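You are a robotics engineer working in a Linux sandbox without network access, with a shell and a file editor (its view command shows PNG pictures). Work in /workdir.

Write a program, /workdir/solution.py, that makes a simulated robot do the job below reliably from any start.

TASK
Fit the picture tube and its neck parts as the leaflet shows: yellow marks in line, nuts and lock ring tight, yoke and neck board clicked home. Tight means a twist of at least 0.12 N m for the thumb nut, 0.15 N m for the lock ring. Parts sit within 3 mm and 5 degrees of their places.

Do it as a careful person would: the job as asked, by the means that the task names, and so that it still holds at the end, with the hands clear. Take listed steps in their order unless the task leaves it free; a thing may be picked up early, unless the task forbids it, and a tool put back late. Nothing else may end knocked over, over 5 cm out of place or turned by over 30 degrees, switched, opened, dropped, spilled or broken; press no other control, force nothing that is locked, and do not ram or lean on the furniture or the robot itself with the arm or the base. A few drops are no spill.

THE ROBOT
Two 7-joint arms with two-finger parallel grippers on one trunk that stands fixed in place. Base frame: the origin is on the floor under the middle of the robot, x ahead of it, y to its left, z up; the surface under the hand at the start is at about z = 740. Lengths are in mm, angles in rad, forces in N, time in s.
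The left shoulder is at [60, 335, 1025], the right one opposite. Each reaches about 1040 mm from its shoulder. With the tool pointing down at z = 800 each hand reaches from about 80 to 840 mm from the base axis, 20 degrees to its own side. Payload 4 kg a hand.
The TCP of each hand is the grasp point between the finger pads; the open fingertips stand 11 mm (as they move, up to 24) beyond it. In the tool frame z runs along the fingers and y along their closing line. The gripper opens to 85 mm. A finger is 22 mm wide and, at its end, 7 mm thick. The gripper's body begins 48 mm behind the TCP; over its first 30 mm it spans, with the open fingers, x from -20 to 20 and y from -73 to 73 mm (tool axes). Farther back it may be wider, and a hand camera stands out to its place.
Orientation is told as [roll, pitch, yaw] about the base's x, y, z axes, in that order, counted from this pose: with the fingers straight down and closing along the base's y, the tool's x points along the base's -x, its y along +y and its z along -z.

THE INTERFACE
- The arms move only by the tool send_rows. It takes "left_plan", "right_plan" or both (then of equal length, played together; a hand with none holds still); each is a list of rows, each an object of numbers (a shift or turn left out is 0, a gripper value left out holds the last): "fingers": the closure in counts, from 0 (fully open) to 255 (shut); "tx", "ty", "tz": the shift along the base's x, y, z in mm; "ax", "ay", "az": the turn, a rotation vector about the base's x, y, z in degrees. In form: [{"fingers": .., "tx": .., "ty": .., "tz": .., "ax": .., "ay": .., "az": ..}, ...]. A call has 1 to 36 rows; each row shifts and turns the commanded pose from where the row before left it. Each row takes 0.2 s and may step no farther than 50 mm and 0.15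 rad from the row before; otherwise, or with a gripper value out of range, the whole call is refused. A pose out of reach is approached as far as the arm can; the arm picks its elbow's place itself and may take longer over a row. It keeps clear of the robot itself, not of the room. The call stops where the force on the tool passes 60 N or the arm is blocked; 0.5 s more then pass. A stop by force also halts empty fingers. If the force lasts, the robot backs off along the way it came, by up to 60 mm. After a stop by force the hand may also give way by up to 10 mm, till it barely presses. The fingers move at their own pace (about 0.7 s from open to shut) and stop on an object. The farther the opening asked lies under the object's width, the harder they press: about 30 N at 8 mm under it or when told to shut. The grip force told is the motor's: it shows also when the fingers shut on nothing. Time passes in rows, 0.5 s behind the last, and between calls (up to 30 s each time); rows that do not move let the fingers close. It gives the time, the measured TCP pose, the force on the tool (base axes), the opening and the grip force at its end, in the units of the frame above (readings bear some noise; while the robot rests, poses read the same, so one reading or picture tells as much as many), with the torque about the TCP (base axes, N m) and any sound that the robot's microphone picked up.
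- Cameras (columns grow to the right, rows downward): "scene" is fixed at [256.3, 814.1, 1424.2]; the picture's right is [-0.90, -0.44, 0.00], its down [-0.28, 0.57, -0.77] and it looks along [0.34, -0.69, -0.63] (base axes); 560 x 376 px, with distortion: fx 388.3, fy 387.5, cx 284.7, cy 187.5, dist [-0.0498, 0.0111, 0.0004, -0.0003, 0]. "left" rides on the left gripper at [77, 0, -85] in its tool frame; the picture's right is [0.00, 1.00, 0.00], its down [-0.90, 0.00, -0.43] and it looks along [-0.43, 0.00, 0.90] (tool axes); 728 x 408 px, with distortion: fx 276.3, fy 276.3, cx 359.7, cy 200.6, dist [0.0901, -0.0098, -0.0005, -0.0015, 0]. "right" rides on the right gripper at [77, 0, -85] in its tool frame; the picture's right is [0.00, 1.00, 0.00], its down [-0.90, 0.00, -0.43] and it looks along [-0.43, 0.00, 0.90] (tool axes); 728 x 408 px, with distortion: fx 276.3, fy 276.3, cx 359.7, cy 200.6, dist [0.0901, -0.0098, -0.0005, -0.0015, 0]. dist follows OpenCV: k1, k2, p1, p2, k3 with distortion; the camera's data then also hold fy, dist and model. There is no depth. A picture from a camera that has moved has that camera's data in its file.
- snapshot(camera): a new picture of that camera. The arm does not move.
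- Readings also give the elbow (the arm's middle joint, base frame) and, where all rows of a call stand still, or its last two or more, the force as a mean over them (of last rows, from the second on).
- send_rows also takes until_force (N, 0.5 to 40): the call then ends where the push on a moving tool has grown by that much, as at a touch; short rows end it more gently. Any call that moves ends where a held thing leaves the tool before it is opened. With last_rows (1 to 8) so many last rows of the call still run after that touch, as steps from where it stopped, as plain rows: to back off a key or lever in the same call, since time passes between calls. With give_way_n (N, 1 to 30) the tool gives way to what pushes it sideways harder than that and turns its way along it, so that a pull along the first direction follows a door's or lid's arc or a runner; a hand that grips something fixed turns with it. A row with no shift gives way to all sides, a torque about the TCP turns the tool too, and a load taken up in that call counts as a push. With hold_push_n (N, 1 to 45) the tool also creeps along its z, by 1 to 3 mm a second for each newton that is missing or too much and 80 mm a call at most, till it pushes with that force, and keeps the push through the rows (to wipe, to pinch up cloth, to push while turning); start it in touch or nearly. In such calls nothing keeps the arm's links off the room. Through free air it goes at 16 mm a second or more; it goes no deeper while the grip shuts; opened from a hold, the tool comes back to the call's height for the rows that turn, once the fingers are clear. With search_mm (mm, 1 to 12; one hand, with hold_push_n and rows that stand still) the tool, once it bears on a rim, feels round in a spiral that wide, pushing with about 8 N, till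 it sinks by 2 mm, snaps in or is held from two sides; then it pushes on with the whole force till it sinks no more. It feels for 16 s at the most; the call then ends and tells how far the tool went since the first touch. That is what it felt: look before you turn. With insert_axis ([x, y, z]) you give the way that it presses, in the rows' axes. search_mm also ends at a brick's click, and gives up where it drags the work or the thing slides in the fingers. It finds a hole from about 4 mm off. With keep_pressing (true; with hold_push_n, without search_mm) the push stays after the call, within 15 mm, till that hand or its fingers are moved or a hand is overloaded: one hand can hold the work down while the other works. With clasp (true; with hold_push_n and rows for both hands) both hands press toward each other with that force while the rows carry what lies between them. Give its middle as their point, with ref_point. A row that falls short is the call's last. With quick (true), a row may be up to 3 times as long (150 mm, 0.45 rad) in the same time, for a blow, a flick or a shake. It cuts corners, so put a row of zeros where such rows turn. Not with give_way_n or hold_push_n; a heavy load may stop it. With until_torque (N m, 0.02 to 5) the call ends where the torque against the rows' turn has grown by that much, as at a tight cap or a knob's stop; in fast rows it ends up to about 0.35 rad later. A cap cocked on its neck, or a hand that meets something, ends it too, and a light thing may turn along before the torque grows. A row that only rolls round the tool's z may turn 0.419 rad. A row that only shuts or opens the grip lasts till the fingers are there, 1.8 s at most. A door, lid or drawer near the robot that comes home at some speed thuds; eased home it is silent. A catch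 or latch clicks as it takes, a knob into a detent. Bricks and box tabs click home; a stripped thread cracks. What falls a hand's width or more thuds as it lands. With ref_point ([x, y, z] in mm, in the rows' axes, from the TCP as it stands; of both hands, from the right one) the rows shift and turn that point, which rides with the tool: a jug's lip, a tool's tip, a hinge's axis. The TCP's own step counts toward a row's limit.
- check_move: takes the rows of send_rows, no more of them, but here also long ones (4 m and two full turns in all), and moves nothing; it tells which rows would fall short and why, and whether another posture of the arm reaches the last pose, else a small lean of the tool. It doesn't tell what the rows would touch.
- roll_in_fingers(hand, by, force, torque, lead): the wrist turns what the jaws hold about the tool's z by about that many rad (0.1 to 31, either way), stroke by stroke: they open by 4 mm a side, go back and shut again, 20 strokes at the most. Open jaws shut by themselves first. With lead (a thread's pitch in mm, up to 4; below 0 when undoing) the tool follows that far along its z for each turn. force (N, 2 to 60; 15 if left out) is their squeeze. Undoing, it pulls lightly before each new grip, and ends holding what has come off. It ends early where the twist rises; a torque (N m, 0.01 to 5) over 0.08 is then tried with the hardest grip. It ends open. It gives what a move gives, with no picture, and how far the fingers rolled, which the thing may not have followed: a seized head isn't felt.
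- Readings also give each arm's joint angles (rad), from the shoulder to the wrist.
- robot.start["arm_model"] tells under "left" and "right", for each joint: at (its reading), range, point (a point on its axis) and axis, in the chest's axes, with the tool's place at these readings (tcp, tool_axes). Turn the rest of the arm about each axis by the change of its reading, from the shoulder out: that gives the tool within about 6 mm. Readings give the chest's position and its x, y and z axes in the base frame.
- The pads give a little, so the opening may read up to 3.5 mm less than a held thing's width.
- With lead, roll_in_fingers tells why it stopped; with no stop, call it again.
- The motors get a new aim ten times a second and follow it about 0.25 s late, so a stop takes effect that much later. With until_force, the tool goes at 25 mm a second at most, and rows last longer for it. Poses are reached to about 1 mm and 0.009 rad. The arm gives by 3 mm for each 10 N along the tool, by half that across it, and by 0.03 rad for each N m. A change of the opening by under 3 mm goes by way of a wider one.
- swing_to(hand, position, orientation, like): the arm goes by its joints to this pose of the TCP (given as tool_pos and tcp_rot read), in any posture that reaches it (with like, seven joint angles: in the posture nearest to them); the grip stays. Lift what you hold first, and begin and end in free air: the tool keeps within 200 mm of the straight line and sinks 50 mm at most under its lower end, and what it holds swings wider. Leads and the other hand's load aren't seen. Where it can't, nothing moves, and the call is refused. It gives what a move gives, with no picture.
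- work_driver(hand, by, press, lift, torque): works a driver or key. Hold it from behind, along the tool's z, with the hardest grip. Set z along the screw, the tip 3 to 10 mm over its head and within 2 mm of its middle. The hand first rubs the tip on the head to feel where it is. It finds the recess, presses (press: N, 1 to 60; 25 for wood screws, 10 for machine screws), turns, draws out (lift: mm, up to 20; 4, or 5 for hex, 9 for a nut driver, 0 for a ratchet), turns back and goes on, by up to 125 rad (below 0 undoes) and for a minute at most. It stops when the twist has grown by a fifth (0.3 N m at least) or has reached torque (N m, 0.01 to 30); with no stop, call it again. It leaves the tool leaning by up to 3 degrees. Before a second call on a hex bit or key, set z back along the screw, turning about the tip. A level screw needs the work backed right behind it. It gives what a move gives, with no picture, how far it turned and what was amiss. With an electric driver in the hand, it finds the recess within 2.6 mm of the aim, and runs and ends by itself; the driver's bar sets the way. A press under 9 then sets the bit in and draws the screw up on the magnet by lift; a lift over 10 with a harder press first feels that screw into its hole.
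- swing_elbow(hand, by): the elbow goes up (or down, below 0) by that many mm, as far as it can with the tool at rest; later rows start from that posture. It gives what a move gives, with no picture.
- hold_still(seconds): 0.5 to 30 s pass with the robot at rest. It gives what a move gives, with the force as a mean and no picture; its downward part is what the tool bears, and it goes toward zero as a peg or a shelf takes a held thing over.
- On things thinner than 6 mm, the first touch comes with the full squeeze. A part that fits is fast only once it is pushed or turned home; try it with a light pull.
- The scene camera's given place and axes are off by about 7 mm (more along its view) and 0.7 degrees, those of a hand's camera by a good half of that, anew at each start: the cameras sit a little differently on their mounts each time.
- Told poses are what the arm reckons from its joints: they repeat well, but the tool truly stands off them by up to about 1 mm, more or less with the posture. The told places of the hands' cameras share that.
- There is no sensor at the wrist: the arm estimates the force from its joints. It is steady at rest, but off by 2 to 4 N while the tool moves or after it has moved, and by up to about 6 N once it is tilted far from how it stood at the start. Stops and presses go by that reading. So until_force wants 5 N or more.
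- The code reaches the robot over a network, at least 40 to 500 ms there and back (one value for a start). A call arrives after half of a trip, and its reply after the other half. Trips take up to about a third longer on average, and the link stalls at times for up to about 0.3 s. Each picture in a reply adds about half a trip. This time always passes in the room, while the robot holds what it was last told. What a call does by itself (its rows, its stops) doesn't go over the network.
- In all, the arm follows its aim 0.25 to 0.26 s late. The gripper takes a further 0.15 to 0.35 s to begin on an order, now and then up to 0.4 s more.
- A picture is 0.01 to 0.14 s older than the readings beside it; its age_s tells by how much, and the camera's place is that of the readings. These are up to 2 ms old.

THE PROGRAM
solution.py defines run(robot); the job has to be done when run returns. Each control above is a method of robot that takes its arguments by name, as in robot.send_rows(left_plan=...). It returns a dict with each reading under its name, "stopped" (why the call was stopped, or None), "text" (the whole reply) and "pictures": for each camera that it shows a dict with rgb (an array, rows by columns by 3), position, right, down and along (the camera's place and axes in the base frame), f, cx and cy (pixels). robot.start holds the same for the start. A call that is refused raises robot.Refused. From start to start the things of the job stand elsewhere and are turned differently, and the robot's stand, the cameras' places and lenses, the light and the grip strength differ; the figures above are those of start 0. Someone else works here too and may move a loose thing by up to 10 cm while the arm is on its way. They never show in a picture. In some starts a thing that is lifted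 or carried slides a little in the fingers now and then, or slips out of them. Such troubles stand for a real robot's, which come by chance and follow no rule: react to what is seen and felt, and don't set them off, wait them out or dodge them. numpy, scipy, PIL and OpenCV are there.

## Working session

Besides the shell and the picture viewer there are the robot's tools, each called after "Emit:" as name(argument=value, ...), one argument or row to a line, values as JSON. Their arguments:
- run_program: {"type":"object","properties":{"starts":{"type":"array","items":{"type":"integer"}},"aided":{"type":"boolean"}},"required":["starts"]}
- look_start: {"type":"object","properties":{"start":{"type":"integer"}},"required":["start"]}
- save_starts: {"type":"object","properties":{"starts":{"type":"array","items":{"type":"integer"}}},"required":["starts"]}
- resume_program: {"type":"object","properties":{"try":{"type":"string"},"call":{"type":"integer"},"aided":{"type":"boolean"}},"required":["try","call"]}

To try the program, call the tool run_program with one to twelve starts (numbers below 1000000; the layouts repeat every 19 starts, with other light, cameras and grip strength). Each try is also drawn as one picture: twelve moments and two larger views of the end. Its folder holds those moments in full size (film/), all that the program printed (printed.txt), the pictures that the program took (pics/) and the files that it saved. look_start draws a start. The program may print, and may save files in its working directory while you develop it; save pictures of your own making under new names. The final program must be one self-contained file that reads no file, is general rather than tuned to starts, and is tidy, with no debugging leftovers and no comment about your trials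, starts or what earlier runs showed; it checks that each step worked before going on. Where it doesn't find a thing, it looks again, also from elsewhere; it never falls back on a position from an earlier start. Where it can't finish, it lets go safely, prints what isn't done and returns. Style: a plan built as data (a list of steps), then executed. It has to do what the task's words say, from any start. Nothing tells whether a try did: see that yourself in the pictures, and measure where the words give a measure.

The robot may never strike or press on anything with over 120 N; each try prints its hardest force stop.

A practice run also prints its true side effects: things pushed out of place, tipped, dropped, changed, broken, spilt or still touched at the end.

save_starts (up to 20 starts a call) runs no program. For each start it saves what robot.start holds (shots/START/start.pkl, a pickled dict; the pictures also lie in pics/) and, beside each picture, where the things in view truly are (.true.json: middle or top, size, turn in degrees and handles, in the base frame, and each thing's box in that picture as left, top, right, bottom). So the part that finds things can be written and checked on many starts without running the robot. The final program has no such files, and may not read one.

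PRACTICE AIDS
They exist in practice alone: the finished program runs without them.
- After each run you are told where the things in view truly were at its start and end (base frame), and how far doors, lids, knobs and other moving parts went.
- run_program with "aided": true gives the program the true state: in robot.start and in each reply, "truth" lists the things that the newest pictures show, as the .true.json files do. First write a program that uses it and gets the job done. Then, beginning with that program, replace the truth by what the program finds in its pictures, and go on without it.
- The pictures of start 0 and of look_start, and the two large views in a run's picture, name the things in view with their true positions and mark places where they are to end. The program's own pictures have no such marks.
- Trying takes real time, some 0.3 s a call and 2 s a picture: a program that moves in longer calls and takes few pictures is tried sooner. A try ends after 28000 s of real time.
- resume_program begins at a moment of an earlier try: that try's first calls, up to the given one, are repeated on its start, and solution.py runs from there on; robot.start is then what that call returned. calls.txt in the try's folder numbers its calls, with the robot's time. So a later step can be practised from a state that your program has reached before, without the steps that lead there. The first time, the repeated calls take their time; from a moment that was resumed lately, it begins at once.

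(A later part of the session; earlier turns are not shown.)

```bash
cd /workdir && cat src/c_vision.py src/d_find.py
```

```text
# ----------------------------------------------------------------------------------------------------- sight

MOUNT = np.array([[0, -0.9026, -0.4305, 77], [1, 0, 0, 0], [0, -0.4305, 0.9026, -85], [0, 0, 0, 1]])


def likeness(colour, rgb):
    """From 0 to 1: how well each white-balanced pixel (grey bench = 1) agrees with a named colour."""
    if colour not in COLOURS or not rgb.size:
        return np.ones(rgb.shape[:-1], np.float32)
    hue, saturation, value = cv2.cvtColor(rgb.reshape(-1, 1, 3), cv2.COLOR_RGB2HSV)[:, 0].T
    saturation = saturation * np.minimum(value / 0.45, 1)
    best = -1
    for hues, (pale, deep), (dark, bright) in COLOURS[colour]:
        margins = [(saturation - pale) / min(0.1, abs(pale)), (deep - saturation) / 0.1,
                   (value - dark) / 0.15, (bright - value) / 0.15]
        if hues:
            margins.append(2 - 4 * abs(wrap(hue - sum(hues) / 2)) / (hues[1] - hues[0]))
        best = np.maximum(best, np.min(margins, axis=0))
    return np.clip(0.5 + best, 0, 1).reshape(rgb.shape[:-1])


class Eye:
    """A hand's camera: where it truly sits on the tool, and how it shows the grey bench."""

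    def __init__(self):
        self.mount = MOUNT.copy()
        self.grey = np.full(3, 150, np.float32)

    def balance(self, views):
        """The hand's own black tells the colour cast roughly; the bench, where it has that cast, tells the rest."""
        hand = np.concatenate([view.image[4::8, 4::8][view.on_hand[:len(view.image[4::8]), :len(view.image[0, 4::8])]]
                               for view in views]).mean(axis=0)
        bench = np.array(list(itertools.product(range(400, 750, 6), range(-300, 300, 6), [TABLE])), float)
        spots = [(view, view.project(bench)) for view in views]
        pixels = np.concatenate([view.sample(at[view.shows(at)][None])[0] for view, at in spots]) * self.grey + 1
        pixels = pixels[(pixels[:, 1] > 70) & (pixels.max(axis=1) < 240)]
        chroma = np.log(pixels[:, ::2] / pixels[:, 1:2])
        cast = np.log(hand[::2] / hand[1]) + (-0.02, 0.05)
        for width in (0.08, 0.05):
            off = np.linalg.norm(chroma - cast, axis=1)
            grey = off <= max(width, np.percentile(off, 5))
            cast = np.median(chroma[grey], axis=0)
        self.grey = (np.median(pixels[grey, 1]) * np.exp([cast[0], 0, cast[1]])).astype(np.float32)


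class View:
    """One picture of a hand's camera, with the pose and the opening of that hand."""

    def __init__(self, eye, picture, gap):
        self.eye, self.gap, self.maps = eye, gap, {}
        self.image = picture["rgb"].astype(np.float32)
        told = np.eye(4)
        told[:3] = np.c_[picture["right"], picture["down"], picture["along"], picture["position"]]
        self.tool = told @ inverse(MOUNT)
        self.tool[:3, :3] = Rotation.from_matrix(self.tool[:3, :3]).as_matrix()
        self.lens = np.array([[picture["f"], 0, picture["cx"]], [0, picture.get("fy", picture["f"]), picture["cy"]],
                              [0, 0, 1]])
        self.dist = np.array(picture.get("dist", np.zeros(5)), float)

    @property
    def camera(self):
        return self.tool @ self.eye.mount

    def project(self, points):
        local = place(inverse(self.camera), points)
        x, y = (np.clip(local[..., k] / np.maximum(local[..., 2], 1), -1.8, 1.8) for k in (0, 1))
        k1, k2, p1, p2, k3 = self.dist
        r = np.minimum(x * x + y * y, 3.0)
        gain = 1 + r * (k1 + r * (k2 + r * k3))
        bent = np.stack([x * gain + 2 * p1 * x * y + p2 * (r + 2 * x * x),
                         y * gain + 2 * p2 * x * y + p1 * (r + 2 * y * y)], axis=-1)
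        return bent * np.diag(self.lens)[:2] + self.lens[:2, 2]

    def rays(self, pixels):
        flat = cv2.undistortPointsIter(np.reshape(pixels, (-1, 1, 2)).astype(float), self.lens, self.dist, None, None,
                                       (cv2.TERM_CRITERIA_COUNT, 12, 0)).reshape(-1, 2)
        return unit(np.c_[flat, np.ones(len(flat))] @ self.camera[:3, :3].T)

    def inside(self, pixels, margin=3):
        return np.all((pixels > margin) & (pixels < np.array(self.image.shape[1::-1]) - 1 - margin), axis=-1)

    def on_hand(self):
        """For each square of 8 pixels, whether it shows the hand itself."""
        pixels = np.dstack(np.meshgrid(*[np.arange(4, size + 8, 8) for size in self.image.shape[1::-1]]))
        met, _ = gripper(round(self.gap)).cast(self.tool, self.camera[:3, 3], self.rays(pixels))
        return (met >= 0).reshape(pixels.shape[:2])

    def clear_of_hand(self):
        return cv2.dilate(self.on_hand.astype(np.uint8), np.ones((3, 3))) == 0

    def shows(self, pixels):
        """Which pixels lie in the picture and clear of the hand."""
        inside = self.inside(pixels)
        cell = np.where(inside[..., None], pixels // 8, 0).astype(int)
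        return inside & self.clear_of_hand[cell[..., 1], cell[..., 0]]

    def sample(self, pixels):
        """The white-balanced colours at a table of pixels."""
        if not pixels.size:
            return np.zeros((*pixels.shape[:2], 3), np.float32)
        return cv2.remap(self.image, pixels.astype(np.float32), None, cv2.INTER_LINEAR, None,
                         cv2.BORDER_REPLICATE) / self.eye.grey

    def like(self, colour, pixels):
        """How well these pixels agree with a named colour."""
        if colour not in self.maps:
            smooth = cv2.GaussianBlur(self.image, (0, 0), 1.2 if colour == "glass" else 0.5)
            self.maps[colour] = (255 * likeness(colour, smooth / self.eye.grey)).astype(np.uint8)
        columns, rows = (np.clip(pixels[..., k] + 0.5, 0, self.image.shape[1 - k] - 1).astype(int) for k in (0, 1))
        return self.maps[colour][rows, columns] / 255

    def hidden(self, points, others=(), by_hand=True):
        """Which points lie behind this view's own hand, or behind the other (model, pose) pairs."""
        origin = self.camera[:3, 3]
        rays, depth = unit(points - origin), np.linalg.norm(points - origin, axis=1)
        screens = list(others) + [(gripper(round(self.gap)), self.tool)] * by_hand
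        return np.any([model.cast(pose, origin, rays)[1] < depth - 1 for model, pose in screens]
                      + [np.zeros(len(points), bool)], axis=0)


Outline = namedtuple("Outline", "view index points normals inner outer")


def outline(view, model, pose, others=(), by_hand=True, most=300, clear=1.8):
    """The model's edge points that show in the view with one colour inside and another outside."""
    origin = view.camera[:3, 3]
    sight = place(inverse(pose), origin) - model.points
    index = np.flatnonzero(((sight * model.faces).sum(axis=1) > 0) != ((sight * model.others).sum(axis=1) > 0))
    points = place(pose, model.points[index])
    keep = view.inside(view.project(points))
    index, points = index[keep], points[keep]
    across = unit(np.cross(points - origin, model.tangents[index] @ pose[:3, :3].T))
    depth = np.linalg.norm(points - origin, axis=1)
    step = across * depth[:, None] / view.lens[0, 0]
    met, far = model.cast(pose, origin, unit(np.concatenate([points + k * step for k in (-0.4, 0.4, -clear, clear)]) - origin))
    met, far = met.reshape(4, -1), far.reshape(4, -1)
    colours = model.colours[met]
    flip = met[1] == model.owners[index]
    keep = ((met[0] == model.owners[index]) != flip) & (colours[0] != colours[1]) & (far[:2].min(axis=0) > depth - 8)
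    keep &= (colours[0] == colours[2]) & (colours[1] == colours[3])
    keep[keep] &= ~(view.hidden(points[keep] + 2 * step[keep], others, by_hand)
                    | view.hidden(points[keep] - 2 * step[keep], others, by_hand))
    keep = np.flatnonzero(keep)[::1 + keep.sum() // most]
    index, points, flip, step = index[keep], points[keep], flip[keep], step[keep]
    pixels = view.project(points)
    along = unit(view.project(points + model.tangents[index] @ pose[:3, :3].T * 0.1) - pixels)
    normals = along[:, ::-1] * (1, -1)
    outward = ((view.project(points + step) - pixels) * normals).sum(axis=1) * np.where(flip, -1, 1)
    return Outline(view, index, points, normals * np.sign(outward)[:, None],
                   np.where(flip, colours[1, keep], colours[0, keep]), np.where(flip, colours[0, keep], colours[1, keep]))


def trace(line, reach):
    """Looks up to `reach` pixels across each outline point for its edge: the pixels found, and weights (0: none)."""
    pixels = line.view.project(line.points)
    if not len(pixels):
        return pixels, np.zeros(0)
    steps = np.arange(-reach - 2.5, reach + 2.6, 0.5)
    across = pixels[:, None] + steps[:, None] * line.normals[:, None]
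    along = line.normals[:, None, ::-1] * (1, -1)
    profile = sum(line.view.sample(across + k * along) for k in (-0.8, 0, 0.8)) / 3
    slope = np.linalg.norm(profile[:, 2:] - profile[:, :-2], axis=2)
    before, here, after = slope[:, 2:-4], slope[:, 3:-3], slope[:, 4:-2]
    inner, outer = profile[:, :-8], profile[:, 8:]
    contrast = np.linalg.norm(outer - inner, axis=2) / (0.3 + np.maximum(inner, outer).max(axis=2))
    agrees = np.ones(here.shape)
    for colour in np.unique(np.r_[line.inner, line.outer]):
        for side, pixels_there in ((line.inner, inner), (line.outer, outer)):
            if (side == colour).any():
                agrees[side == colour] *= 0.1 + 0.9 * likeness(colour, pixels_there[side == colour])
        bare = (line.inner == colour) & (line.outer == "")
        if bare.any() and colour in COLOURS and colour not in BENCH_LIKE:
            agrees[bare] *= 1 - 0.8 * likeness(colour, outer[bare])
    strength = agrees * np.clip(contrast / 0.3, 0, 1) * (here >= before) * (here > after) * (here > 0.03)
    best = np.argmax(strength * np.sqrt(here) * np.exp(-(steps[4:-4] / (reach + 1)) ** 2), axis=1)
    before, here, after, strength = (a[np.arange(len(best)), best] for a in (before, here, after, strength))
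    offset = steps[4:-4][best] + 0.25 * np.clip((after - before) / (2 * here - after - before + 1e-9), -1, 1)
    return pixels + offset[:, None] * line.normals, np.where(strength > 0.15, strength, 0)


def sensitivity(line, points, about):
    """How far each point moves along its normal in the picture, for shifts and turns in the frame `about`."""
    pixels = line.view.project(points)
    pull = np.stack([((line.view.project(points + 0.1 * axis) - pixels) * line.normals).sum(axis=1) * 10
                     for axis in about[:3, :3].T], axis=1)
    return np.c_[pull, np.radians(np.cross(place(inverse(about), points), pull))]


def misses(line, reach):
    """How far each traced edge lies from its outline point, in pixels, and its weight."""
    found, weight = trace(line, reach)
    miss = ((found - line.view.project(line.points)) * line.normals).sum(axis=1)
    return miss, weight * np.clip(1 - (miss / (0.8 * reach + 0.4)) ** 2, 0, 1) ** 2


def nudged(pose, about, step):
    """The pose after a step (shift and turn) in the frame `about`."""
    return about @ frame(step[:3], step[3:]) @ inverse(about) @ pose


Sighting = namedtuple("Sighting", "pose edges count")


def fit(pieces, pose, views, slack, others=(), reaches=(4, 3, 3, 2, 2), pivot=None):
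    """Fits the outline of a rigid group to the views; pieces are its (model, pose within the group) pairs.

    slack is how far the given pose may plausibly be off: along and about the axes of the pivot frame.
    Returns the pose, and the share and the number of outline points that lie on an edge.
    """
    pivot = shift(*pose[:3, 3]) if pivot is None else pivot
    stiffness, total = 1 / np.square(np.asarray(slack, float)), np.zeros(6)
    for reach in reaches:
        placed = [(model, pose @ within) for model, within in pieces]
        normal, pull, on_edge = np.diag(stiffness), -stiffness * total, []
        for view, piece in itertools.product(views, placed):
            screens = list(others) + [other for other in placed if other is not piece]
            line = outline(view, *piece, screens, clear=1.8 if reach < 4 else 0.4)
            miss, weight = misses(line, reach)
            slopes = sensitivity(line, line.points, pivot)
            on_edge += list((weight > 0) & (abs(miss) < 1.2))
            normal = normal + slopes.T @ (slopes * weight[:, None])
            pull = pull + slopes.T @ (weight * miss)
        step = np.linalg.solve(normal, pull)
        pose, total = nudged(pose, pivot, step), total + step
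    return Sighting(pose, np.sum(on_edge) / max(len(on_edge), 1), len(on_edge))


def calibrate(eye, views, front, others):
    """Finds the camera's true place on the tool from its own fingers and from the front, seen from several sides."""
    stiffness = 1 / np.square([3, 3, 3, 0.5, 0.5, 0.5, 10, 10, 0.5, 0.1, 0.1, 3, 0.05, 0.05, 0.15, 0.05, 0.05, 0.05])
    fingers, total = np.eye(4), np.zeros(18)
    for reach in (16, 12, 8, 6, 4, 3, 2, 2):
        normal, pull = np.diag(stiffness), -stiffness * total
        for view in views:
            hand = view.tool @ fingers
            for column, about, line in ((6, front, outline(view, FRONT, front, others)),
                                        (12, hand, outline(view, gripper(round(view.gap, 1)), hand, by_hand=False))):
                miss, weight = misses(line, reach if column == 12 else min(reach, 6))
                slopes = np.zeros((len(miss), 18))
                slopes[:, :6] = -sensitivity(line, line.points, view.camera)
                slopes[:, column:column + 6] = sensitivity(line, line.points, about)
                normal += slopes.T @ (slopes * weight[:, None]) / 4
                pull += slopes.T @ (weight * miss) / 4
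        step = np.linalg.solve(normal, pull)
        total += step
        eye.mount, front, fingers = (pose @ frame(part[:3], part[3:])
                                     for pose, part in zip((eye.mount, front, fingers), step.reshape(3, 6)))
    return front


# ---------------------------------------------------------------------------------------------------- finding

# Of a kind of part: its model and telling colour; the bands (colour, height, radii, least share) that hint at it from
# above, a share below 0 meaning "at most"; how it may stand; by how much it may lean; whether its yaw shows.
Kind = namedtuple("Kind", "name model colour bands stances lean marked rivals")
Found = namedtuple("Found", "pose score colours edges")


def yaws(step):
    return [spin(angle) for angle in range(0, 360, step)]


def ring_kind(colour):
    bands = [(colour, 12, 15, 21, 0.6), (colour, 12, 0, 9, -0.3), (colour, 12, 28, 34, -0.4)]
    return Kind(colour + " ring", ring_model(colour), colour, bands, yaws(15), 3, True, 1)


KINDS = {kind.name: kind for kind in (
    Kind("front", FRONT, "red", [("red", 0, 60, 80, 0.7), ("red", 0, 0, 30, -0.3)], yaws(10), 0.3, True, 2),
    Kind("tube", TUBE, "black", [("black", 65, 34, 46, 0.7), ("glass", 90, 12, 23, 0.5), ("glass", 65, 34, 46, -0.4)],
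         yaws(15), 7, True, 5),
    Kind("nut", NUT, "brass", [("brass", 10, 0, 8, 0.5), ("brass", 8, 20, 26, -0.25)],
         [np.eye(4), frame(turn=(180, 0, 0))] + [turn @ frame(turn=(0, 90, 0)) for turn in yaws(20)], 0.5, False, 3),
    Kind("yoke", YOKE, "copper", [("copper", 16, 22, 30, 0.25), ("ivory", 60, 0, 13, 0.6), ("copper", 16, 42, 50, -0.4)],
         yaws(15), 7, True, 3),
    ring_kind("purple"), ring_kind("white"), ring_kind("green"),
    Kind("lock ring", LOCK, "pitch", [("black", 6, 12, 21, 0.7), ("pitch", 6, 10, 22, 0.2), ("black", 6, 30, 36, -0.3)],
         [np.eye(4)], 8, False, 1),
    Kind("neck board", BOARD, "brown", [("brown", 11, 14, 25, 0.3), ("ivory", 22, 0, 9, 0.6), ("yellow", 16, 15, 26, 0.05),
                                        ("brown", 11, 42, 50, -0.4)], yaws(15), 14, True, 3))}
BENCH = ((240, 880), (-620, 620))
CELL = 2.5
LIKELY, SURE = 0.55, 0.72


def hints(kind, views, area):
    """Yields the places in the area where the colours, seen from above, fit the kind's bands, the best first."""
    places = np.dstack(np.meshgrid(*[np.arange(low, high, CELL) for low, high in area], [TABLE + 4]))
    total, count = np.zeros(places.shape[:2]), np.full(places.shape[:2], 0.3)
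    for view in views:
        fits, seen = 1, True
        for colour, height, inner, outer, share in kind.bands:
            pixels = view.project(places + height * UP)
            shown = view.shows(pixels).astype(np.float32)
            radii = np.hypot(*np.meshgrid(*[np.arange(-(outer // CELL), outer // CELL + 1) * CELL] * 2))
            band = ((radii >= inner) & (radii <= outer)).astype(np.float32)
            cover, like = (cv2.filter2D(layer.astype(np.float32), -1, band / band.sum())
                           for layer in (shown, shown * view.like(colour, pixels)))
            like /= np.maximum(cover, 0.1)
            fits = fits * (np.tanh(like / share) if share > 0 else 1 - np.tanh((like / share) ** 2 / 2))
            seen = seen & (cover > 0.5)
        total += cv2.dilate(fits * seen, np.ones((3, 3)))
        count += seen
    hint = cv2.GaussianBlur(total / count, (0, 0), 1)
    while hint.max() > 0.06:
        spot = places[np.unravel_index(hint.argmax(), hint.shape)]
        hint[np.linalg.norm(places - spot, axis=2) < max(0.7 * kind.model.radius, 16)] = 0
        yield spot


class Pattern:
    """The colours that a part in a given pose should show, on it and just round it, in some views."""

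    def __init__(self, kind, pose, views, others, pivot=None):
        self.pose, self.about = pose, shift(*place(pose, kind.model.middle)) if pivot is None else pivot
        self.key, self.patches, self.counts = kind.colour, [], {}
        aims = place(pose, kind.model.targets)
        for view in views:
            origin = view.camera[:3, 3]
            rays = unit(aims - origin)
            met, depth = kind.model.cast(pose, origin, rays)
            points = origin + rays * np.where(met < 0, np.linalg.norm(aims - origin, axis=1), depth)[:, None]
            pixels = view.project(points)
            slopes = np.stack([view.project(place(nudged(np.eye(4), self.about, step), points)) - pixels
                               for step in np.eye(6)]).astype(np.float32)
            colours = np.where(view.inside(pixels) & ~view.hidden(points, others), kind.model.colours[met], "clear")
            for colour in set(colours) - {"clear"}:
                chosen = colours == colour
                self.patches.append((view, colour, pixels[chosen].astype(np.float32), slopes[:, chosen]))
                self.counts[colour] = self.counts.get(colour, 0) + chosen.sum()

    def agreement(self, steps=np.zeros((1, 6))):
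        """From 0 to 1, for each small step (shift and turn) of the pose: how well the views agree."""
        if sum(self.counts.values()) - self.counts.get("", 0) < 30:
            return np.zeros(len(steps))
        shares = dict.fromkeys(self.counts, 0)
        for view, colour, pixels, slopes in self.patches:
            like = view.like(colour or self.key, pixels + np.tensordot(steps.astype(np.float32), slopes, 1))
            shares[colour] += (like if colour else 1 - like).sum(axis=1) / self.counts[colour]
        weights = [np.sqrt(min(count, 10 if colour == "hole" else 60)) for colour, count in self.counts.items()]
        return np.exp(np.average(np.log(0.1 + 0.9 * np.array(list(shares.values()))), axis=0, weights=weights))

    def best(self, steps):
        scores = self.agreement(steps)
        return scores.max(), nudged(self.pose, self.about, steps[scores.argmax()])

    def climb(self, spread):
        """The best pose near by: random steps, drawn ever closer round those that agree best."""
        draws = np.random.default_rng(0).normal(size=(4, 250, 6))
        steps = draws[0] * spread
        for draw in draws[1:]:
            leaders = steps[np.argsort(self.agreement(steps))[-25:]]
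            steps = leaders.mean(axis=0) + draw * leaders.std(axis=0)
        return self.best(steps)[1]


def standing(model, stance, spot):
    """The model in this stance, its middle over the spot and its lowest point on the bench."""
    pose = stance.copy()
    pose[:3, 3] = *(spot - place(stance, model.middle))[:2], TABLE - place(stance, model.corners)[:, 2].min()
    return pose


def match(kind, spot, views, others):
    """The best pose of a part that rests near the spot."""
    reach = 5 + kind.model.radius / 6
    across = np.linspace(-reach, reach, 9)
    steps = np.array(list(itertools.product(across, across, (0, 8, 15), [0], [0], [0])))
    rough = sorted((Pattern(kind, standing(kind.model, stance, spot), views, others).best(steps)
                    for stance in kind.stances), key=lambda result: -result[0])
    rivals = []
    for score, pose in rough:
        unlike = [apart(pose, rival)[1] if kind.marked else abs(tilt_of(pose) - tilt_of(rival)) for rival in rivals]
        if score > max(0.4, rough[0][0] - 0.2) and min(unlike, default=180) > 35 and len(rivals) < kind.rivals:
            rivals.append(pose)
    spread = np.array([reach / 3, reach / 3, 3, kind.lean, kind.lean, 10 if len(kind.stances) > 1 else 0.1])
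    results = [Found(rough[0][1], 0, rough[0][0], 0)]
    for pose in rivals:
        for share in (1, 0.7, 0.4):
            pose = Pattern(kind, pose, views, others).climb(spread * share)
        results.append(refine(kind, pose, views, others, (5, 5, 3, kind.lean / 2, kind.lean / 2, 6)))
    return max(results, key=lambda found: found.score)


def refine(kind, pose, views, others, slack, **options):
    """Fits the outline, starting from a pose that is nearly right, and judges the result."""
    fitted = fit([(kind.model, np.eye(4))], pose, views, slack, others, **options)
    colours = Pattern(kind, fitted.pose, views, others).agreement()[0]
    return Found(fitted.pose, colours * (1 + fitted.edges) / 2, colours, fitted.edges)


def at_rest(kind, found, views, others):
    """A part's pose, set level where it nearly is; a round part's y axis is set level in any case."""
    axis, middle = found.pose[:3, 2], place(found.pose, kind.model.middle)
    tilt = tilt_of(found.pose)
    level = min((0, 90, 180), key=lambda angle: abs(angle - tilt))
    if kind.marked:
        stance = spin(yaw_of(found.pose)) if tilt < 5.5 else frame(turn=turn_of(found.pose))
    elif abs(tilt - level) < 6:
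        stance = spin(bearing(axis) if level == 90 else 0) @ frame(turn=(0, level, 0))
    else:
        stance = spin(bearing(axis)) @ frame(turn=(0, tilt, 0))
    pose = shift(*middle) @ stance @ shift(*-kind.model.middle)
    turning = 4 if kind.marked or level == 90 else 0.01
    return fit([(kind.model, np.eye(4))], pose, views, (3, 3, 2, 0.01, 0.01, turning), others, (2, 2), shift(*middle)).pose


def showing(views, point, others, most=3):
    """The nearest views that show a point."""
    seen = [view for view in views if view.shows(view.project(point)) and not view.hidden(point[None], others)[0]]
    return sorted(seen, key=lambda view: np.linalg.norm(view.camera[:3, 3] - point))[:most]


def search(kind, views, others, wanted=1, area=BENCH):
    """The parts of a kind that the views show in the area and that aren't among the others, the surest first."""
    def taken(point):
        return any(model.distance(pose, [point]) < (9 if model is kind.model else 0) for model, pose in others)

    found = []
    for spot in itertools.islice((spot for spot in hints(kind, views, area) if not taken(spot + 6 * UP)), 2 * wanted + 8):
        near = showing(views, spot + kind.model.middle[2] * UP, others)
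        one = match(kind, spot, near, others)
        middle = place(one.pose, kind.model.middle)
        apart_from = [np.linalg.norm(middle - place(other.pose, kind.model.middle)) > kind.model.radius for other in found]
        if one.score > LIKELY and not taken(middle) and all(one.score > other.score or clear
                                                            for other, clear in zip(found, apart_from)):
            found = list(itertools.compress(found, apart_from)) + [one._replace(pose=at_rest(kind, one, near, others))]
        if sum(one.score > SURE for one in found) >= wanted:
            break
    return sorted(found, key=lambda one: -one.score)
```

```bash
cd /workdir && cat src/e_hand.py src/f_bench.py
```

```text
# ------------------------------------------------------------------------------------------------------ hands

DOWN = frame(turn=(0, 180, 0))
UPPER_ARM, FOREARM, WRIST, REACH = 420.8, 314.3, 310.0, 724.0


class Setback(Exception):
    """Something went wrong that another attempt may put right."""


class Slip(Setback):
    """The held part has left the fingers."""


def tool_pose(position, yaw, lean=(0, 0)):
    """Fingers down, turned by yaw, then leant by a level rotation vector."""
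    return frame(position, (*lean, 0)) @ spin(yaw) @ DOWN


def lean_of(pose):
    """The level rotation vector that takes the vertical to the pose's z."""
    return unit(np.cross(UP, pose[:3, 2]))[:2] * tilt_of(pose)


def counts(gap):
    return float(np.interp(gap, (0, 8.4, 18.1, 32.2, 45.2, 58.2, 72.2, 85.3), (255, 230, 200, 160, 120, 80, 40, 0)))


@functools.lru_cache(maxsize=None)
def hull(gap):
    """Points that fill the hand, its camera and the wrist, in the tool frame."""
    bulk = [box((56, 107), (-28, 28), (-120, -73), ""), box((-63, 60), (-25, 25), (-145, -86), ""),
            box((40, 80), (-48, 48), (-205, -140), ""), drum(50, (-260, -95), "")]
    return np.concatenate([np.r_[solid.corners, solid.filling(int(min(5 * solid.radius, 400)))]
                           for solid in gripper(gap).solids + bulk])


class Hand:
    """One arm with its gripper and camera. held is the part in its fingers, grip that part's pose in the tool frame."""

    def __init__(self, robot, side):
        self.robot, self.side = robot, side
        arm = robot.start["arm_model"][side]
        self.shoulder = np.add(arm["point"][1], robot.start["chest position"])
        self.outward = np.sign(self.shoulder[1])
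        self.sense = np.sign(np.dot(arm["axis"][6], arm["tool_axes"][2]))
        self.eye, self.held, self.grip, self.clicked = Eye(), None, None, False
        self.note(robot.start)

    def note(self, reply):
        self.pose = frame(reply[self.side + "_tool_pos"])
        self.pose[:3, :3] = Rotation.from_euler("xyz", reply[self.side + "_tcp_rot"]).as_matrix() @ DOWN[:3, :3]
        self.gap = reply[self.side + "_finger_gap"]
        self.joints = np.array(reply[self.side + "_joint angles"])
        heard = " ".join(line for line in reply["text"].splitlines() if "heard" in line)
        self.clicked |= "snap" in heard or "click" in heard

    def look(self):
        return View(self.eye, self.robot.snapshot(camera=self.side)["pictures"][self.side], self.gap)

    def wrist(self, poses):
        return poses[..., :3, 3] - WRIST * poses[..., :3, 2] - self.shoulder

    def heading(self, poses):
        """The tool's yaw against the arm's direction, 0 to 360; the wrist can't turn through 0."""
        return (yaw_of(poses @ DOWN) - bearing(self.wrist(poses))) % 360

    def facing(self, position, heading):
        return tool_pose(position, bearing(position - self.shoulder) + heading)

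    def strain(self, poses):
        """How near these tool poses take the arm, elbow up, to its limits: 0 is at ease, over 1 is too much."""
        wrist, along = self.wrist(poses), poses[..., :3, 2]
        reach, side = np.linalg.norm(wrist, axis=-1), unit(np.cross(UP, wrist))
        bend = np.arccos(np.clip((reach ** 2 + FOREARM ** 2 - UPPER_ARM ** 2) / (2 * reach * FOREARM), -1, 1))[..., None]
        forearm = unit(wrist) * np.cos(bend) + np.cross(side, unit(wrist)) * np.sin(bend)
        hinge, pitch = unit(np.cross(forearm, along)), angle_between(forearm, along)
        twist = np.maximum(angle_between(hinge, -poses[..., :3, 1]), abs(self.heading(poses) - 180))
        return np.max([0 * reach, (reach - 660) / (REACH - 660), (320 - reach) / 70, (pitch - 95) / 17,
                       np.minimum((35 - pitch) / 25, 0.9), (angle_between(hinge, side) - 45) / 50, (twist - 110) / 40], axis=0)

    def within_reach(self, pose, spare=6):
        """The pose, drawn level toward or away from the shoulder as far as the arm needs."""
        wrist = self.wrist(pose)
        out = np.linalg.norm(wrist[:2])
        most = np.sqrt((REACH - spare) ** 2 - wrist[2] ** 2)
        return shift(*wrist[:2] / out * (np.clip(out, min(spare * 8, 380), most) - out)) @ pose

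    def way(self, goals, step, turn):
        """Poses from here through the goals, at most step and turn apart, without winding the wrist past its end."""
        poses = [self.pose]
        wound = 180 - self.sense * np.degrees(self.joints[6])
        heading = wound + wrap(self.heading(self.pose) - wound)
        for goal in goals:
            start = poses[-1]
            change = wrap(self.heading(goal) - heading)
            if abs(change) > 30:
                change = self.heading(goal) - heading
            twist = change + wrap(bearing(self.wrist(goal)) - bearing(self.wrist(start)))
            first = np.r_[start[:3, 3], yaw_of(start @ DOWN), lean_of(start @ DOWN)]
            last = np.r_[goal[:3, 3], first[3] + twist, lean_of(goal @ DOWN)]
            count = max(np.linalg.norm((last - first)[:3]) / step, np.linalg.norm((last - first)[3:]) / turn, 0.5)
            poses += [tool_pose(at[:3], at[3], at[4:]) for at in np.linspace(first, last, int(np.ceil(count)) + 1)[1:]]
            heading += change
        return poses

    def send(self, rows, **options):
        """Plays rows; tells why they were stopped, if they were."""
        for first in range(0, len(rows), 36):
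            reply = self.robot.send_rows(**{self.side + "_plan": rows[first:first + 36]}, **options)
            self.note(reply)
            if self.held and self.gap < self.held.grip.width - 4:
                raise Slip(f"the {self.held.kind.name} slipped from the fingers")
            if reply["stopped"]:
                return reply["stopped"]
        return None

    def move(self, *goals, step=45, turn=7.5, gap=None, **options):
        poses = self.way(goals, step, turn)
        fingers = {} if gap is None else {"fingers": counts(gap)}
        steps = [np.r_[b[:3, 3] - a[:3, 3], turn_of(b @ inverse(a))].tolist() for a, b in zip(poses, poses[1:])]
        return self.send([dict(zip(("tx", "ty", "tz", "ax", "ay", "az"), row), **fingers) for row in steps], **options)

    def settle(self, goal, within=0.4):
        """Makes small corrections until the hand stands at the goal."""
        for _ in range(3):
            distance, angle = apart(self.pose, goal)
            if distance < within and angle < 0.6:
                return
            self.move(goal, step=15)
        distance, angle = apart(self.pose, goal)
        if distance > 2.5 or angle > 2.5:
            raise Setback(f"the {self.side} hand can't get to its place")

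    def fingers(self, gap):
        self.send([{"fingers": counts(gap)}])

    def swing(self, goal):
        """Goes to a pose in free air by the joints, into the plain posture with the elbow up."""
        like = [-self.sense * np.radians(bearing(self.wrist(goal))), 0.5, 0, 1.2, 0, 1.5,
                self.sense * np.radians(180 - self.heading(goal))]
        try:
            self.note(self.robot.swing_to(hand=self.side, position=goal[:3, 3].tolist(), like=np.array(like).tolist(),
                                          orientation=Rotation.from_matrix((goal @ DOWN)[:3, :3]).as_euler("xyz").tolist()))
        except self.robot.Refused:
            self.move(goal)


# ------------------------------------------------------------------------------------------------------ bench

# How a kind of part is held: the heights of the fingertips on it, its width there, the opening for coming and going,
# the opening asked for to squeeze it, the turns and leans of the tool on it, and the turn that shows its mark.
Grip = namedtuple("Grip", "heights width opening squeeze turns leans showing")
ANY_TURN = range(0, 360, 15)
RING_GRIP = Grip((0, 1.2), 41.3, 56, 33, [a + b for a in (0, 180) for b in range(-36, 37, 12)], (0, 8, 15), 180)
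GRIPS = {
    "front": Grip((8,), 2.5, 20, 0, (), (), None),
    "tube": Grip((126,), 22.4, 50, 0, ANY_TURN, (0, 8, 16, 24), 90),
    "nut": Grip((9,), 16, 34, 0, ANY_TURN, (0, 12, 24, 35, 55), None),
    "yoke": Grip((46,), 27.5, 50, 0, ANY_TURN, (0, 8, 16, 24), 90),
    "purple ring": RING_GRIP, "white ring": RING_GRIP, "green ring": RING_GRIP,
    "lock ring": Grip((3.5,), 38.7, 56, 0, ANY_TURN, (0, 8, 15), None),
    "neck board": Grip((16,), 17.7, 34, 0, (90, 270), (0, 8, 15), 90),
}
Move = namedtuple("Move", "hand grasp goal")


def grasp_pose(grip, height, turn, lean):
    """The tool's pose in the frame of the part that it holds."""
    return shift(z=height) @ spin(turn) @ frame(turn=(0, lean, 0)) @ DOWN @ shift(z=-finger_tip(grip.width))


@functools.lru_cache(maxsize=None)
def grasps(name):
    """All the ways to hold a kind of part, and what speaks against each."""
    grip = GRIPS[name]
    ways = list(itertools.product(grip.heights, grip.turns, {lean * sign for lean in grip.leans for sign in (1, -1)}))
    costs = [0.3 * (height - grip.heights[0]) + 0.04 * abs(lean)
             + (0 if grip.showing is None else (wrap(turn - grip.showing) / 180) ** 2) for height, turn, lean in ways]
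    return np.array([grasp_pose(grip, *way) for way in ways]), np.array(costs)


class Thing:
    """A part: where it is, the views that tell so, and the grasps that have failed on it."""

    def __init__(self, name, pose, views=()):
        self.kind, self.grip = KINDS[name], GRIPS[name]
        self.pose, self.views, self.shunned = pose, list(views), []
        self.fitted = name == "front"

    @property
    def middle(self):
        return place(self.pose, self.kind.model.middle)

    @property
    def corners(self):
        return place(self.pose, self.kind.model.corners)


class Bench:
    """What is known of the bench and the things on it, and how the hands get about among them."""

    def __init__(self, robot):
        self.hands = [Hand(robot, "right"), Hand(robot, "left")]
        self.active, self.things, self.overview = None, [], []
        self.missed = np.array([550.0, 0.0, TABLE])

    def resting(self, *without):
        return [thing for thing in self.things if thing not in without and all(thing is not hand.held for hand in self.hands)]

    def scene(self, *without):
        """The (model, pose) pairs of all things, at rest or in a hand."""
        for hand in self.hands:
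            if hand.held:
                hand.held.pose = hand.pose @ hand.grip
        return [(thing.kind.model, thing.pose) for thing in self.things if thing not in without]

    def fitted(self, *names):
        return [thing for thing in self.things if thing.fitted and (not names or thing.kind.name in names)]

    @property
    def front(self):
        return self.fitted("front")[0]

    def move_work(self, change):
        for thing in self.fitted():
            thing.pose = change @ thing.pose

    # ------------------------------------------------------------------------------------------- getting about

    def room(self, points, floor):
        """The least distance from the points to a floor, to the things at rest and to the leaflet behind them all."""
        least, back = points[:, 2].min() - floor, 715
        for thing in self.resting():
            near = points[np.linalg.norm(points - thing.middle, axis=1) < thing.kind.model.radius + 20]
            if len(near):
                least = min(least, thing.kind.model.distance(thing.pose, near).min())
        for thing in self.things:
            if abs(thing.middle[1] - points[:, 1].mean()) < 250:
                back = max(back, thing.corners[:, 0].max() + 30)
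        return min(least, (back + 0.45 * (points[:, 2] - TABLE) - points[:, 0]).min())

    def travel(self, hand, goal, gap=None):
        """Takes a hand to the goal: up no farther than the things on the way demand, across and down."""
        body = np.r_[hull(round(hand.gap)), hull(round(gap or hand.gap))[::2]]
        if hand.held:
            model = hand.held.kind.model
            body = np.r_[body, place(hand.grip, np.r_[model.corners, model.targets])]
        lowest = max(hand.pose[2, 3], goal[2, 3])
        for height in np.arange(lowest, max(lowest + 1, 1120), 15):
            corners = [hand.within_reach(shift(z=height - pose[2, 3]) @ pose, 0) for pose in (hand.pose, goal)]
            across = [pose for pose in hand.way(corners, 25, 12) if pose[2, 3] > height - 0.01]
            if all(self.room(place(pose, body), TABLE + 25) > 10 for pose in across):
                break
        corners = [corner for corner, end in zip(corners, (hand.pose, goal)) if apart(corner, end)[0] > 1]
        if hand.move(*corners, goal, step=30 if hand.held else 45, gap=gap):
            raise Setback(f"the {hand.side} hand was stopped on its way")
        if apart(hand.pose, goal)[0] > 5:
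            hand.settle(goal, 3)

    def park(self, hand):
        rest = hand.facing(np.array([470, 500 * hand.outward, 1080]), 180 - 110 * hand.outward)
        if apart(hand.pose, rest)[0] > 20:
            self.travel(hand, rest)
        if max(abs(hand.joints[[2, 4]])) > 0.8:
            hand.swing(rest)

    def take(self, hand):
        """Makes room for this hand."""
        if self.active not in (None, hand):
            self.park(self.active)
        self.active = hand
        return hand

    # ------------------------------------------------------------------------------------------------- looking

    def survey(self, wanted):
        """Looks the bench over, sets both cameras right on the front, and finds the wanted parts."""
        for hand in self.hands:
            hand.move(shift(z=1100 - hand.pose[2, 3]) @ hand.pose)
        for hand in self.hands:
            hand.swing(tool_pose((540, 420 * hand.outward, 1080), 90 * hand.outward))
        for hand in self.hands:
            views = []
            for y in (420, 250, 85):
                self.take(hand).move(tool_pose((540, y * hand.outward, 1080), 90 * hand.outward), gap=85)
                views.append(hand.look())
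            hand.eye.balance(views)
            self.overview += views
        if not self.spot("front", self.overview):
            self.seek("front", lowest=1080)
        for hand in reversed(self.hands):
            above, views = np.r_[self.front.middle[:2], 1000], []
            for heading, gap in ((120, 30), (0, 55), (-120, 85)):
                pose = hand.within_reach(hand.facing(above, 180 - heading * hand.outward), 35)
                self.take(hand).move(pose, gap=gap)
                views.append(hand.look())
            self.front.pose = calibrate(hand.eye, views + [view for view in self.overview if view.eye is hand.eye][2:3],
                                        self.front.pose, [])
            self.overview += views
        for name in sorted(set(wanted), key=lambda name: -KINDS[name].model.radius):
            self.spot(name, self.overview, wanted.count(name))

    def spot(self, name, views, wanted=1, area=BENCH):
        """Adds the parts of a kind that the views show and that weren't known yet."""
        new = [Thing(name, found.pose) for found in search(KINDS[name], views, self.scene(), wanted, area)[:wanted]]
        for thing in new:
            thing.views = showing(views, thing.middle, self.scene())
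        self.things += new
        return new

    def seek(self, name, lowest=1020):
        """Looks for a part from many places, beginning where a part was last missed."""
        places = [self.missed[:2]] * 2 + sorted(itertools.product((420, 640), range(-450, 451, 180)),
                                                key=lambda at: np.linalg.norm(at - self.missed[:2])) * 2
        views = []
        for index, (x, y) in enumerate(places):
            hand = max(self.hands, key=lambda hand: y * hand.outward + 60 * (hand is self.active))
            heading = (90, 270)[(index + index // 14) % 2]
            self.travel(self.take(hand), hand.within_reach(hand.facing(np.array([x, y, lowest]), heading), 45), gap=85)
            views = [hand.look()] + views[:2]
            found = self.spot(name, views)
            if found:
                return found[0]
        raise Setback(f"no {name} was found")

    def loose(self, name):
        """A loose part of a kind: the one nearest to the front."""
        known = [thing for thing in self.things if thing.kind.name == name and not thing.fitted]
        return min(known, key=lambda thing: np.linalg.norm(thing.middle - self.front.middle)) if known else self.seek(name)

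    def forget(self, thing):
        self.missed = thing.middle
        self.things.remove(thing)

    def sight(self, thing, hand):
        """Takes a close look at a loose part and brings its pose up to date."""
        kind, view, others = thing.kind, hand.look(), self.scene(thing)
        steps = np.array(list(itertools.product(*[(-4, -2, 0, 2, 4)] * 2, *[[0]] * 4)))
        if Pattern(kind, thing.pose, [view], others).best(steps)[0] > 0.7:
            near = [old for old in thing.views if old not in self.overview and old.eye is hand.eye]
            thing.views = [view] + (near[:1] or thing.views[:2])
            slack = (4, 4, 3, kind.lean / 2, kind.lean / 2, 6)
            found = max(refine(kind, thing.pose, thing.views, others, slack), match(kind, thing.middle, thing.views, others),
                        key=lambda found: found.score)
            if found.score > LIKELY + 0.05:
                thing.pose = at_rest(kind, found, thing.views, others)
                return
        found = search(kind, [view], others, area=[(centre - 140, centre + 140) for centre in thing.middle[:2]])
        if not found:
            self.forget(thing)
            raise Setback(f"the {kind.name} isn't where it was")
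        thing.pose, thing.views = found[0].pose, [view]

    def viewpoint(self, hand, thing, tool):
        """A pose from which the camera sees a part well, and from another side than when the hand is about to grip it."""
        above = np.r_[thing.middle[:2], thing.corners[:, 2].max() + (60 if thing.kind.name == "tube" else 100)]
        poses = np.array([hand.within_reach(hand.facing(above, heading), 40) for heading in range(40, 321, 20)])
        cost = hand.strain(poses) + abs(angle_between(poses[:, :3, 0], tool[:3, 0]) - 50) / 100
        if thing.kind.name in ("tube", "yoke"):
            cost += (angle_between(poses[:, :3, 0], -thing.pose[:3, 1]) / 50) ** 2
        pose = poses[cost.argmin()]
        while self.room(place(pose, hull(thing.grip.opening)), TABLE) < 15 and pose[2, 3] < 1080:
            pose = hand.within_reach(shift(z=20) @ pose, 40)
        return pose

    def check_work(self, view, guides):
        """Brings the pose of the front, and of all that is fitted to it, up to date from the guiding parts in a view."""
        guides = self.fitted(*guides)
        for reaches in ((4, 3, 2, 2), (10, 8, 6, 4, 3, 2, 2)):
            self.move_work(shift(*self.front.pose[:2, 3], TABLE) @ spin(yaw_of(self.front.pose)) @ inverse(self.front.pose))
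            seen = fit([(thing.kind.model, thing.pose) for thing in guides], np.eye(4), [view], (5, 5, 0.5, 0.25, 0.25, 3),
                       self.scene(*guides), reaches, shift(*guides[0].middle))
            if seen.edges > 0.55 and seen.count > 40:
                self.move_work(seen.pose)
                return
        raise Setback("the front isn't where it was")

    def find_work(self, hand):
        """Looks for the front anew, from above."""
        for heading in (90, 270, 180):
            self.travel(hand, hand.within_reach(hand.facing(np.r_[self.front.middle[:2], 1090], heading), 35))
            found = search(self.front.kind, [hand.look()], self.scene(*self.fitted()))
            if found:
                self.move_work(found[0].pose @ inverse(self.front.pose))
                return

    def check_held(self, hand, view):
        """Brings the pose of the part in the fingers up to date."""
        thing = hand.held
        others, kind = self.scene(thing), thing.kind
        pivot = shift(*place(hand.pose, (0, 0, 20)))
        across = hand.pose[:3, 1]
        sideways = unit(np.cross(across, thing.pose[:3, 2]))
        pivot[:3, :3] = np.c_[sideways, across, np.cross(sideways, across)]
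        turning = 3 if kind.marked else 0.01
        found = refine(kind, thing.pose, [view], others, (2, 0.4, 0.7, 0.5, 1.5, turning), pivot=pivot)
        if found.score < SURE:
            pose = thing.pose
            for share in (1, 0.5):
                pose = Pattern(kind, pose, [view], others, pivot).climb(share * np.array([4, 0.2, 5, 0.3, 8, 2 * turning]))
            slid = refine(kind, pose, [view], others, (3, 0.4, 3, 0.5, 4, turning), pivot=pivot)
            found = slid if slid.score > found.score + 0.05 else found
        if found.score < 0.45:
            raise Setback(f"the {kind.name} doesn't sit in the fingers as it should")
        hand.grip = inverse(hand.pose) @ found.pose

    def bare(self, views, under_front=False):
        """A grid of places on the bench, and for each how far it is from anything that isn't bare bench."""
        places = np.dstack(np.meshgrid(np.arange(250, 880, 5.0), np.arange(-500, 500, 5.0), [TABLE]))
        votes = 0
        for view in views:
            pixels = view.project(places)
            votes = votes + view.shows(pixels) * (view.like("bench", pixels) - 0.4)
        free = cv2.medianBlur((votes > 0.3).astype(np.uint8), 3) > 0
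        beyond = abs(place(inverse(self.front.pose), places) - FRONT.middle) - np.ptp(FRONT.corners, axis=0) / 2
        free[beyond[..., :2].max(axis=2) < 20] = under_front
        for thing in self.resting(*self.fitted()):
            free &= np.linalg.norm((places - thing.middle)[..., :2], axis=2) > thing.kind.model.radius
        return places, 5 * cv2.distanceTransform(free.astype(np.uint8), cv2.DIST_L2, 5)

    # ------------------------------------------------------------------------------------------------ planning

    def plan(self, thing, goals, hover):
        """The easiest way for one hand to grip a part and bring it to one of the goals, from hover above it; or None."""
        holder = [hand for hand in self.hands if hand.held is thing]
        holds, against = (inverse(holder[0].grip)[None], np.zeros(1)) if holder else grasps(thing.kind.name)
        starts, ends = thing.pose @ holds, np.array(goals)[:, None] @ holds
        for failed in [] if holder else thing.shunned:
            against = against + 2 * (angle_between(starts[:, :3, 1], failed[:3, 1]) < 25)
        options = []
        for hand in holder or self.hands:
            first, last = (np.maximum(hand.strain(poses), hand.strain(shift(z=lift) @ poses))
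                           for poses, lift in ((starts, 35), (ends, hover)))
            first = first * (not holder)
            cost = (against + first ** 2 + last ** 2 + abs(hand.heading(starts) - hand.heading(ends)) / 500
                    + 0.3 * (hand is not self.active) + 0.002 * np.arange(len(goals))[:, None])
            options += [(cost[goal, hold], goal, hold, hand) for goal, hold in np.argwhere((first < 1) & (last < 1))]
        body = hull(thing.grip.opening)
        tips = hull(round(thing.grip.width))
        tips = tips[tips[:, 2] > 15]
        floor = np.clip(thing.corners[:, 2].min(), TABLE, TABLE + 9)

        @functools.lru_cache(maxsize=None)
        def room(pose, floor):
            pose = np.reshape(pose, (4, 4))
            spare = place(pose, tips)[:, 2].min() - floor
            return self.room(place(pose, body), floor - 10) if spare > 0.5 else spare

        choices = []
        for cost, goal, hold, hand in sorted(options, key=lambda option: option[0]):
            least = 10 if holder else room(tuple(starts[hold].round(2).flat), floor)
            if least > 1.5:
                arriving = room(tuple((shift(z=1.5) @ ends[goal, hold]).round(2).flat), TABLE + 1.5)
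                if arriving > 1.5:
                    choices.append((cost + 0.1 * max(0, 7 - least) + 0.05 * max(0, 7 - arriving),
                                    Move(hand, holds[hold], goals[goal])))
            if len(choices) == 30:
                break
        return min(choices, key=lambda choice: choice[0])[1] if choices else None
```

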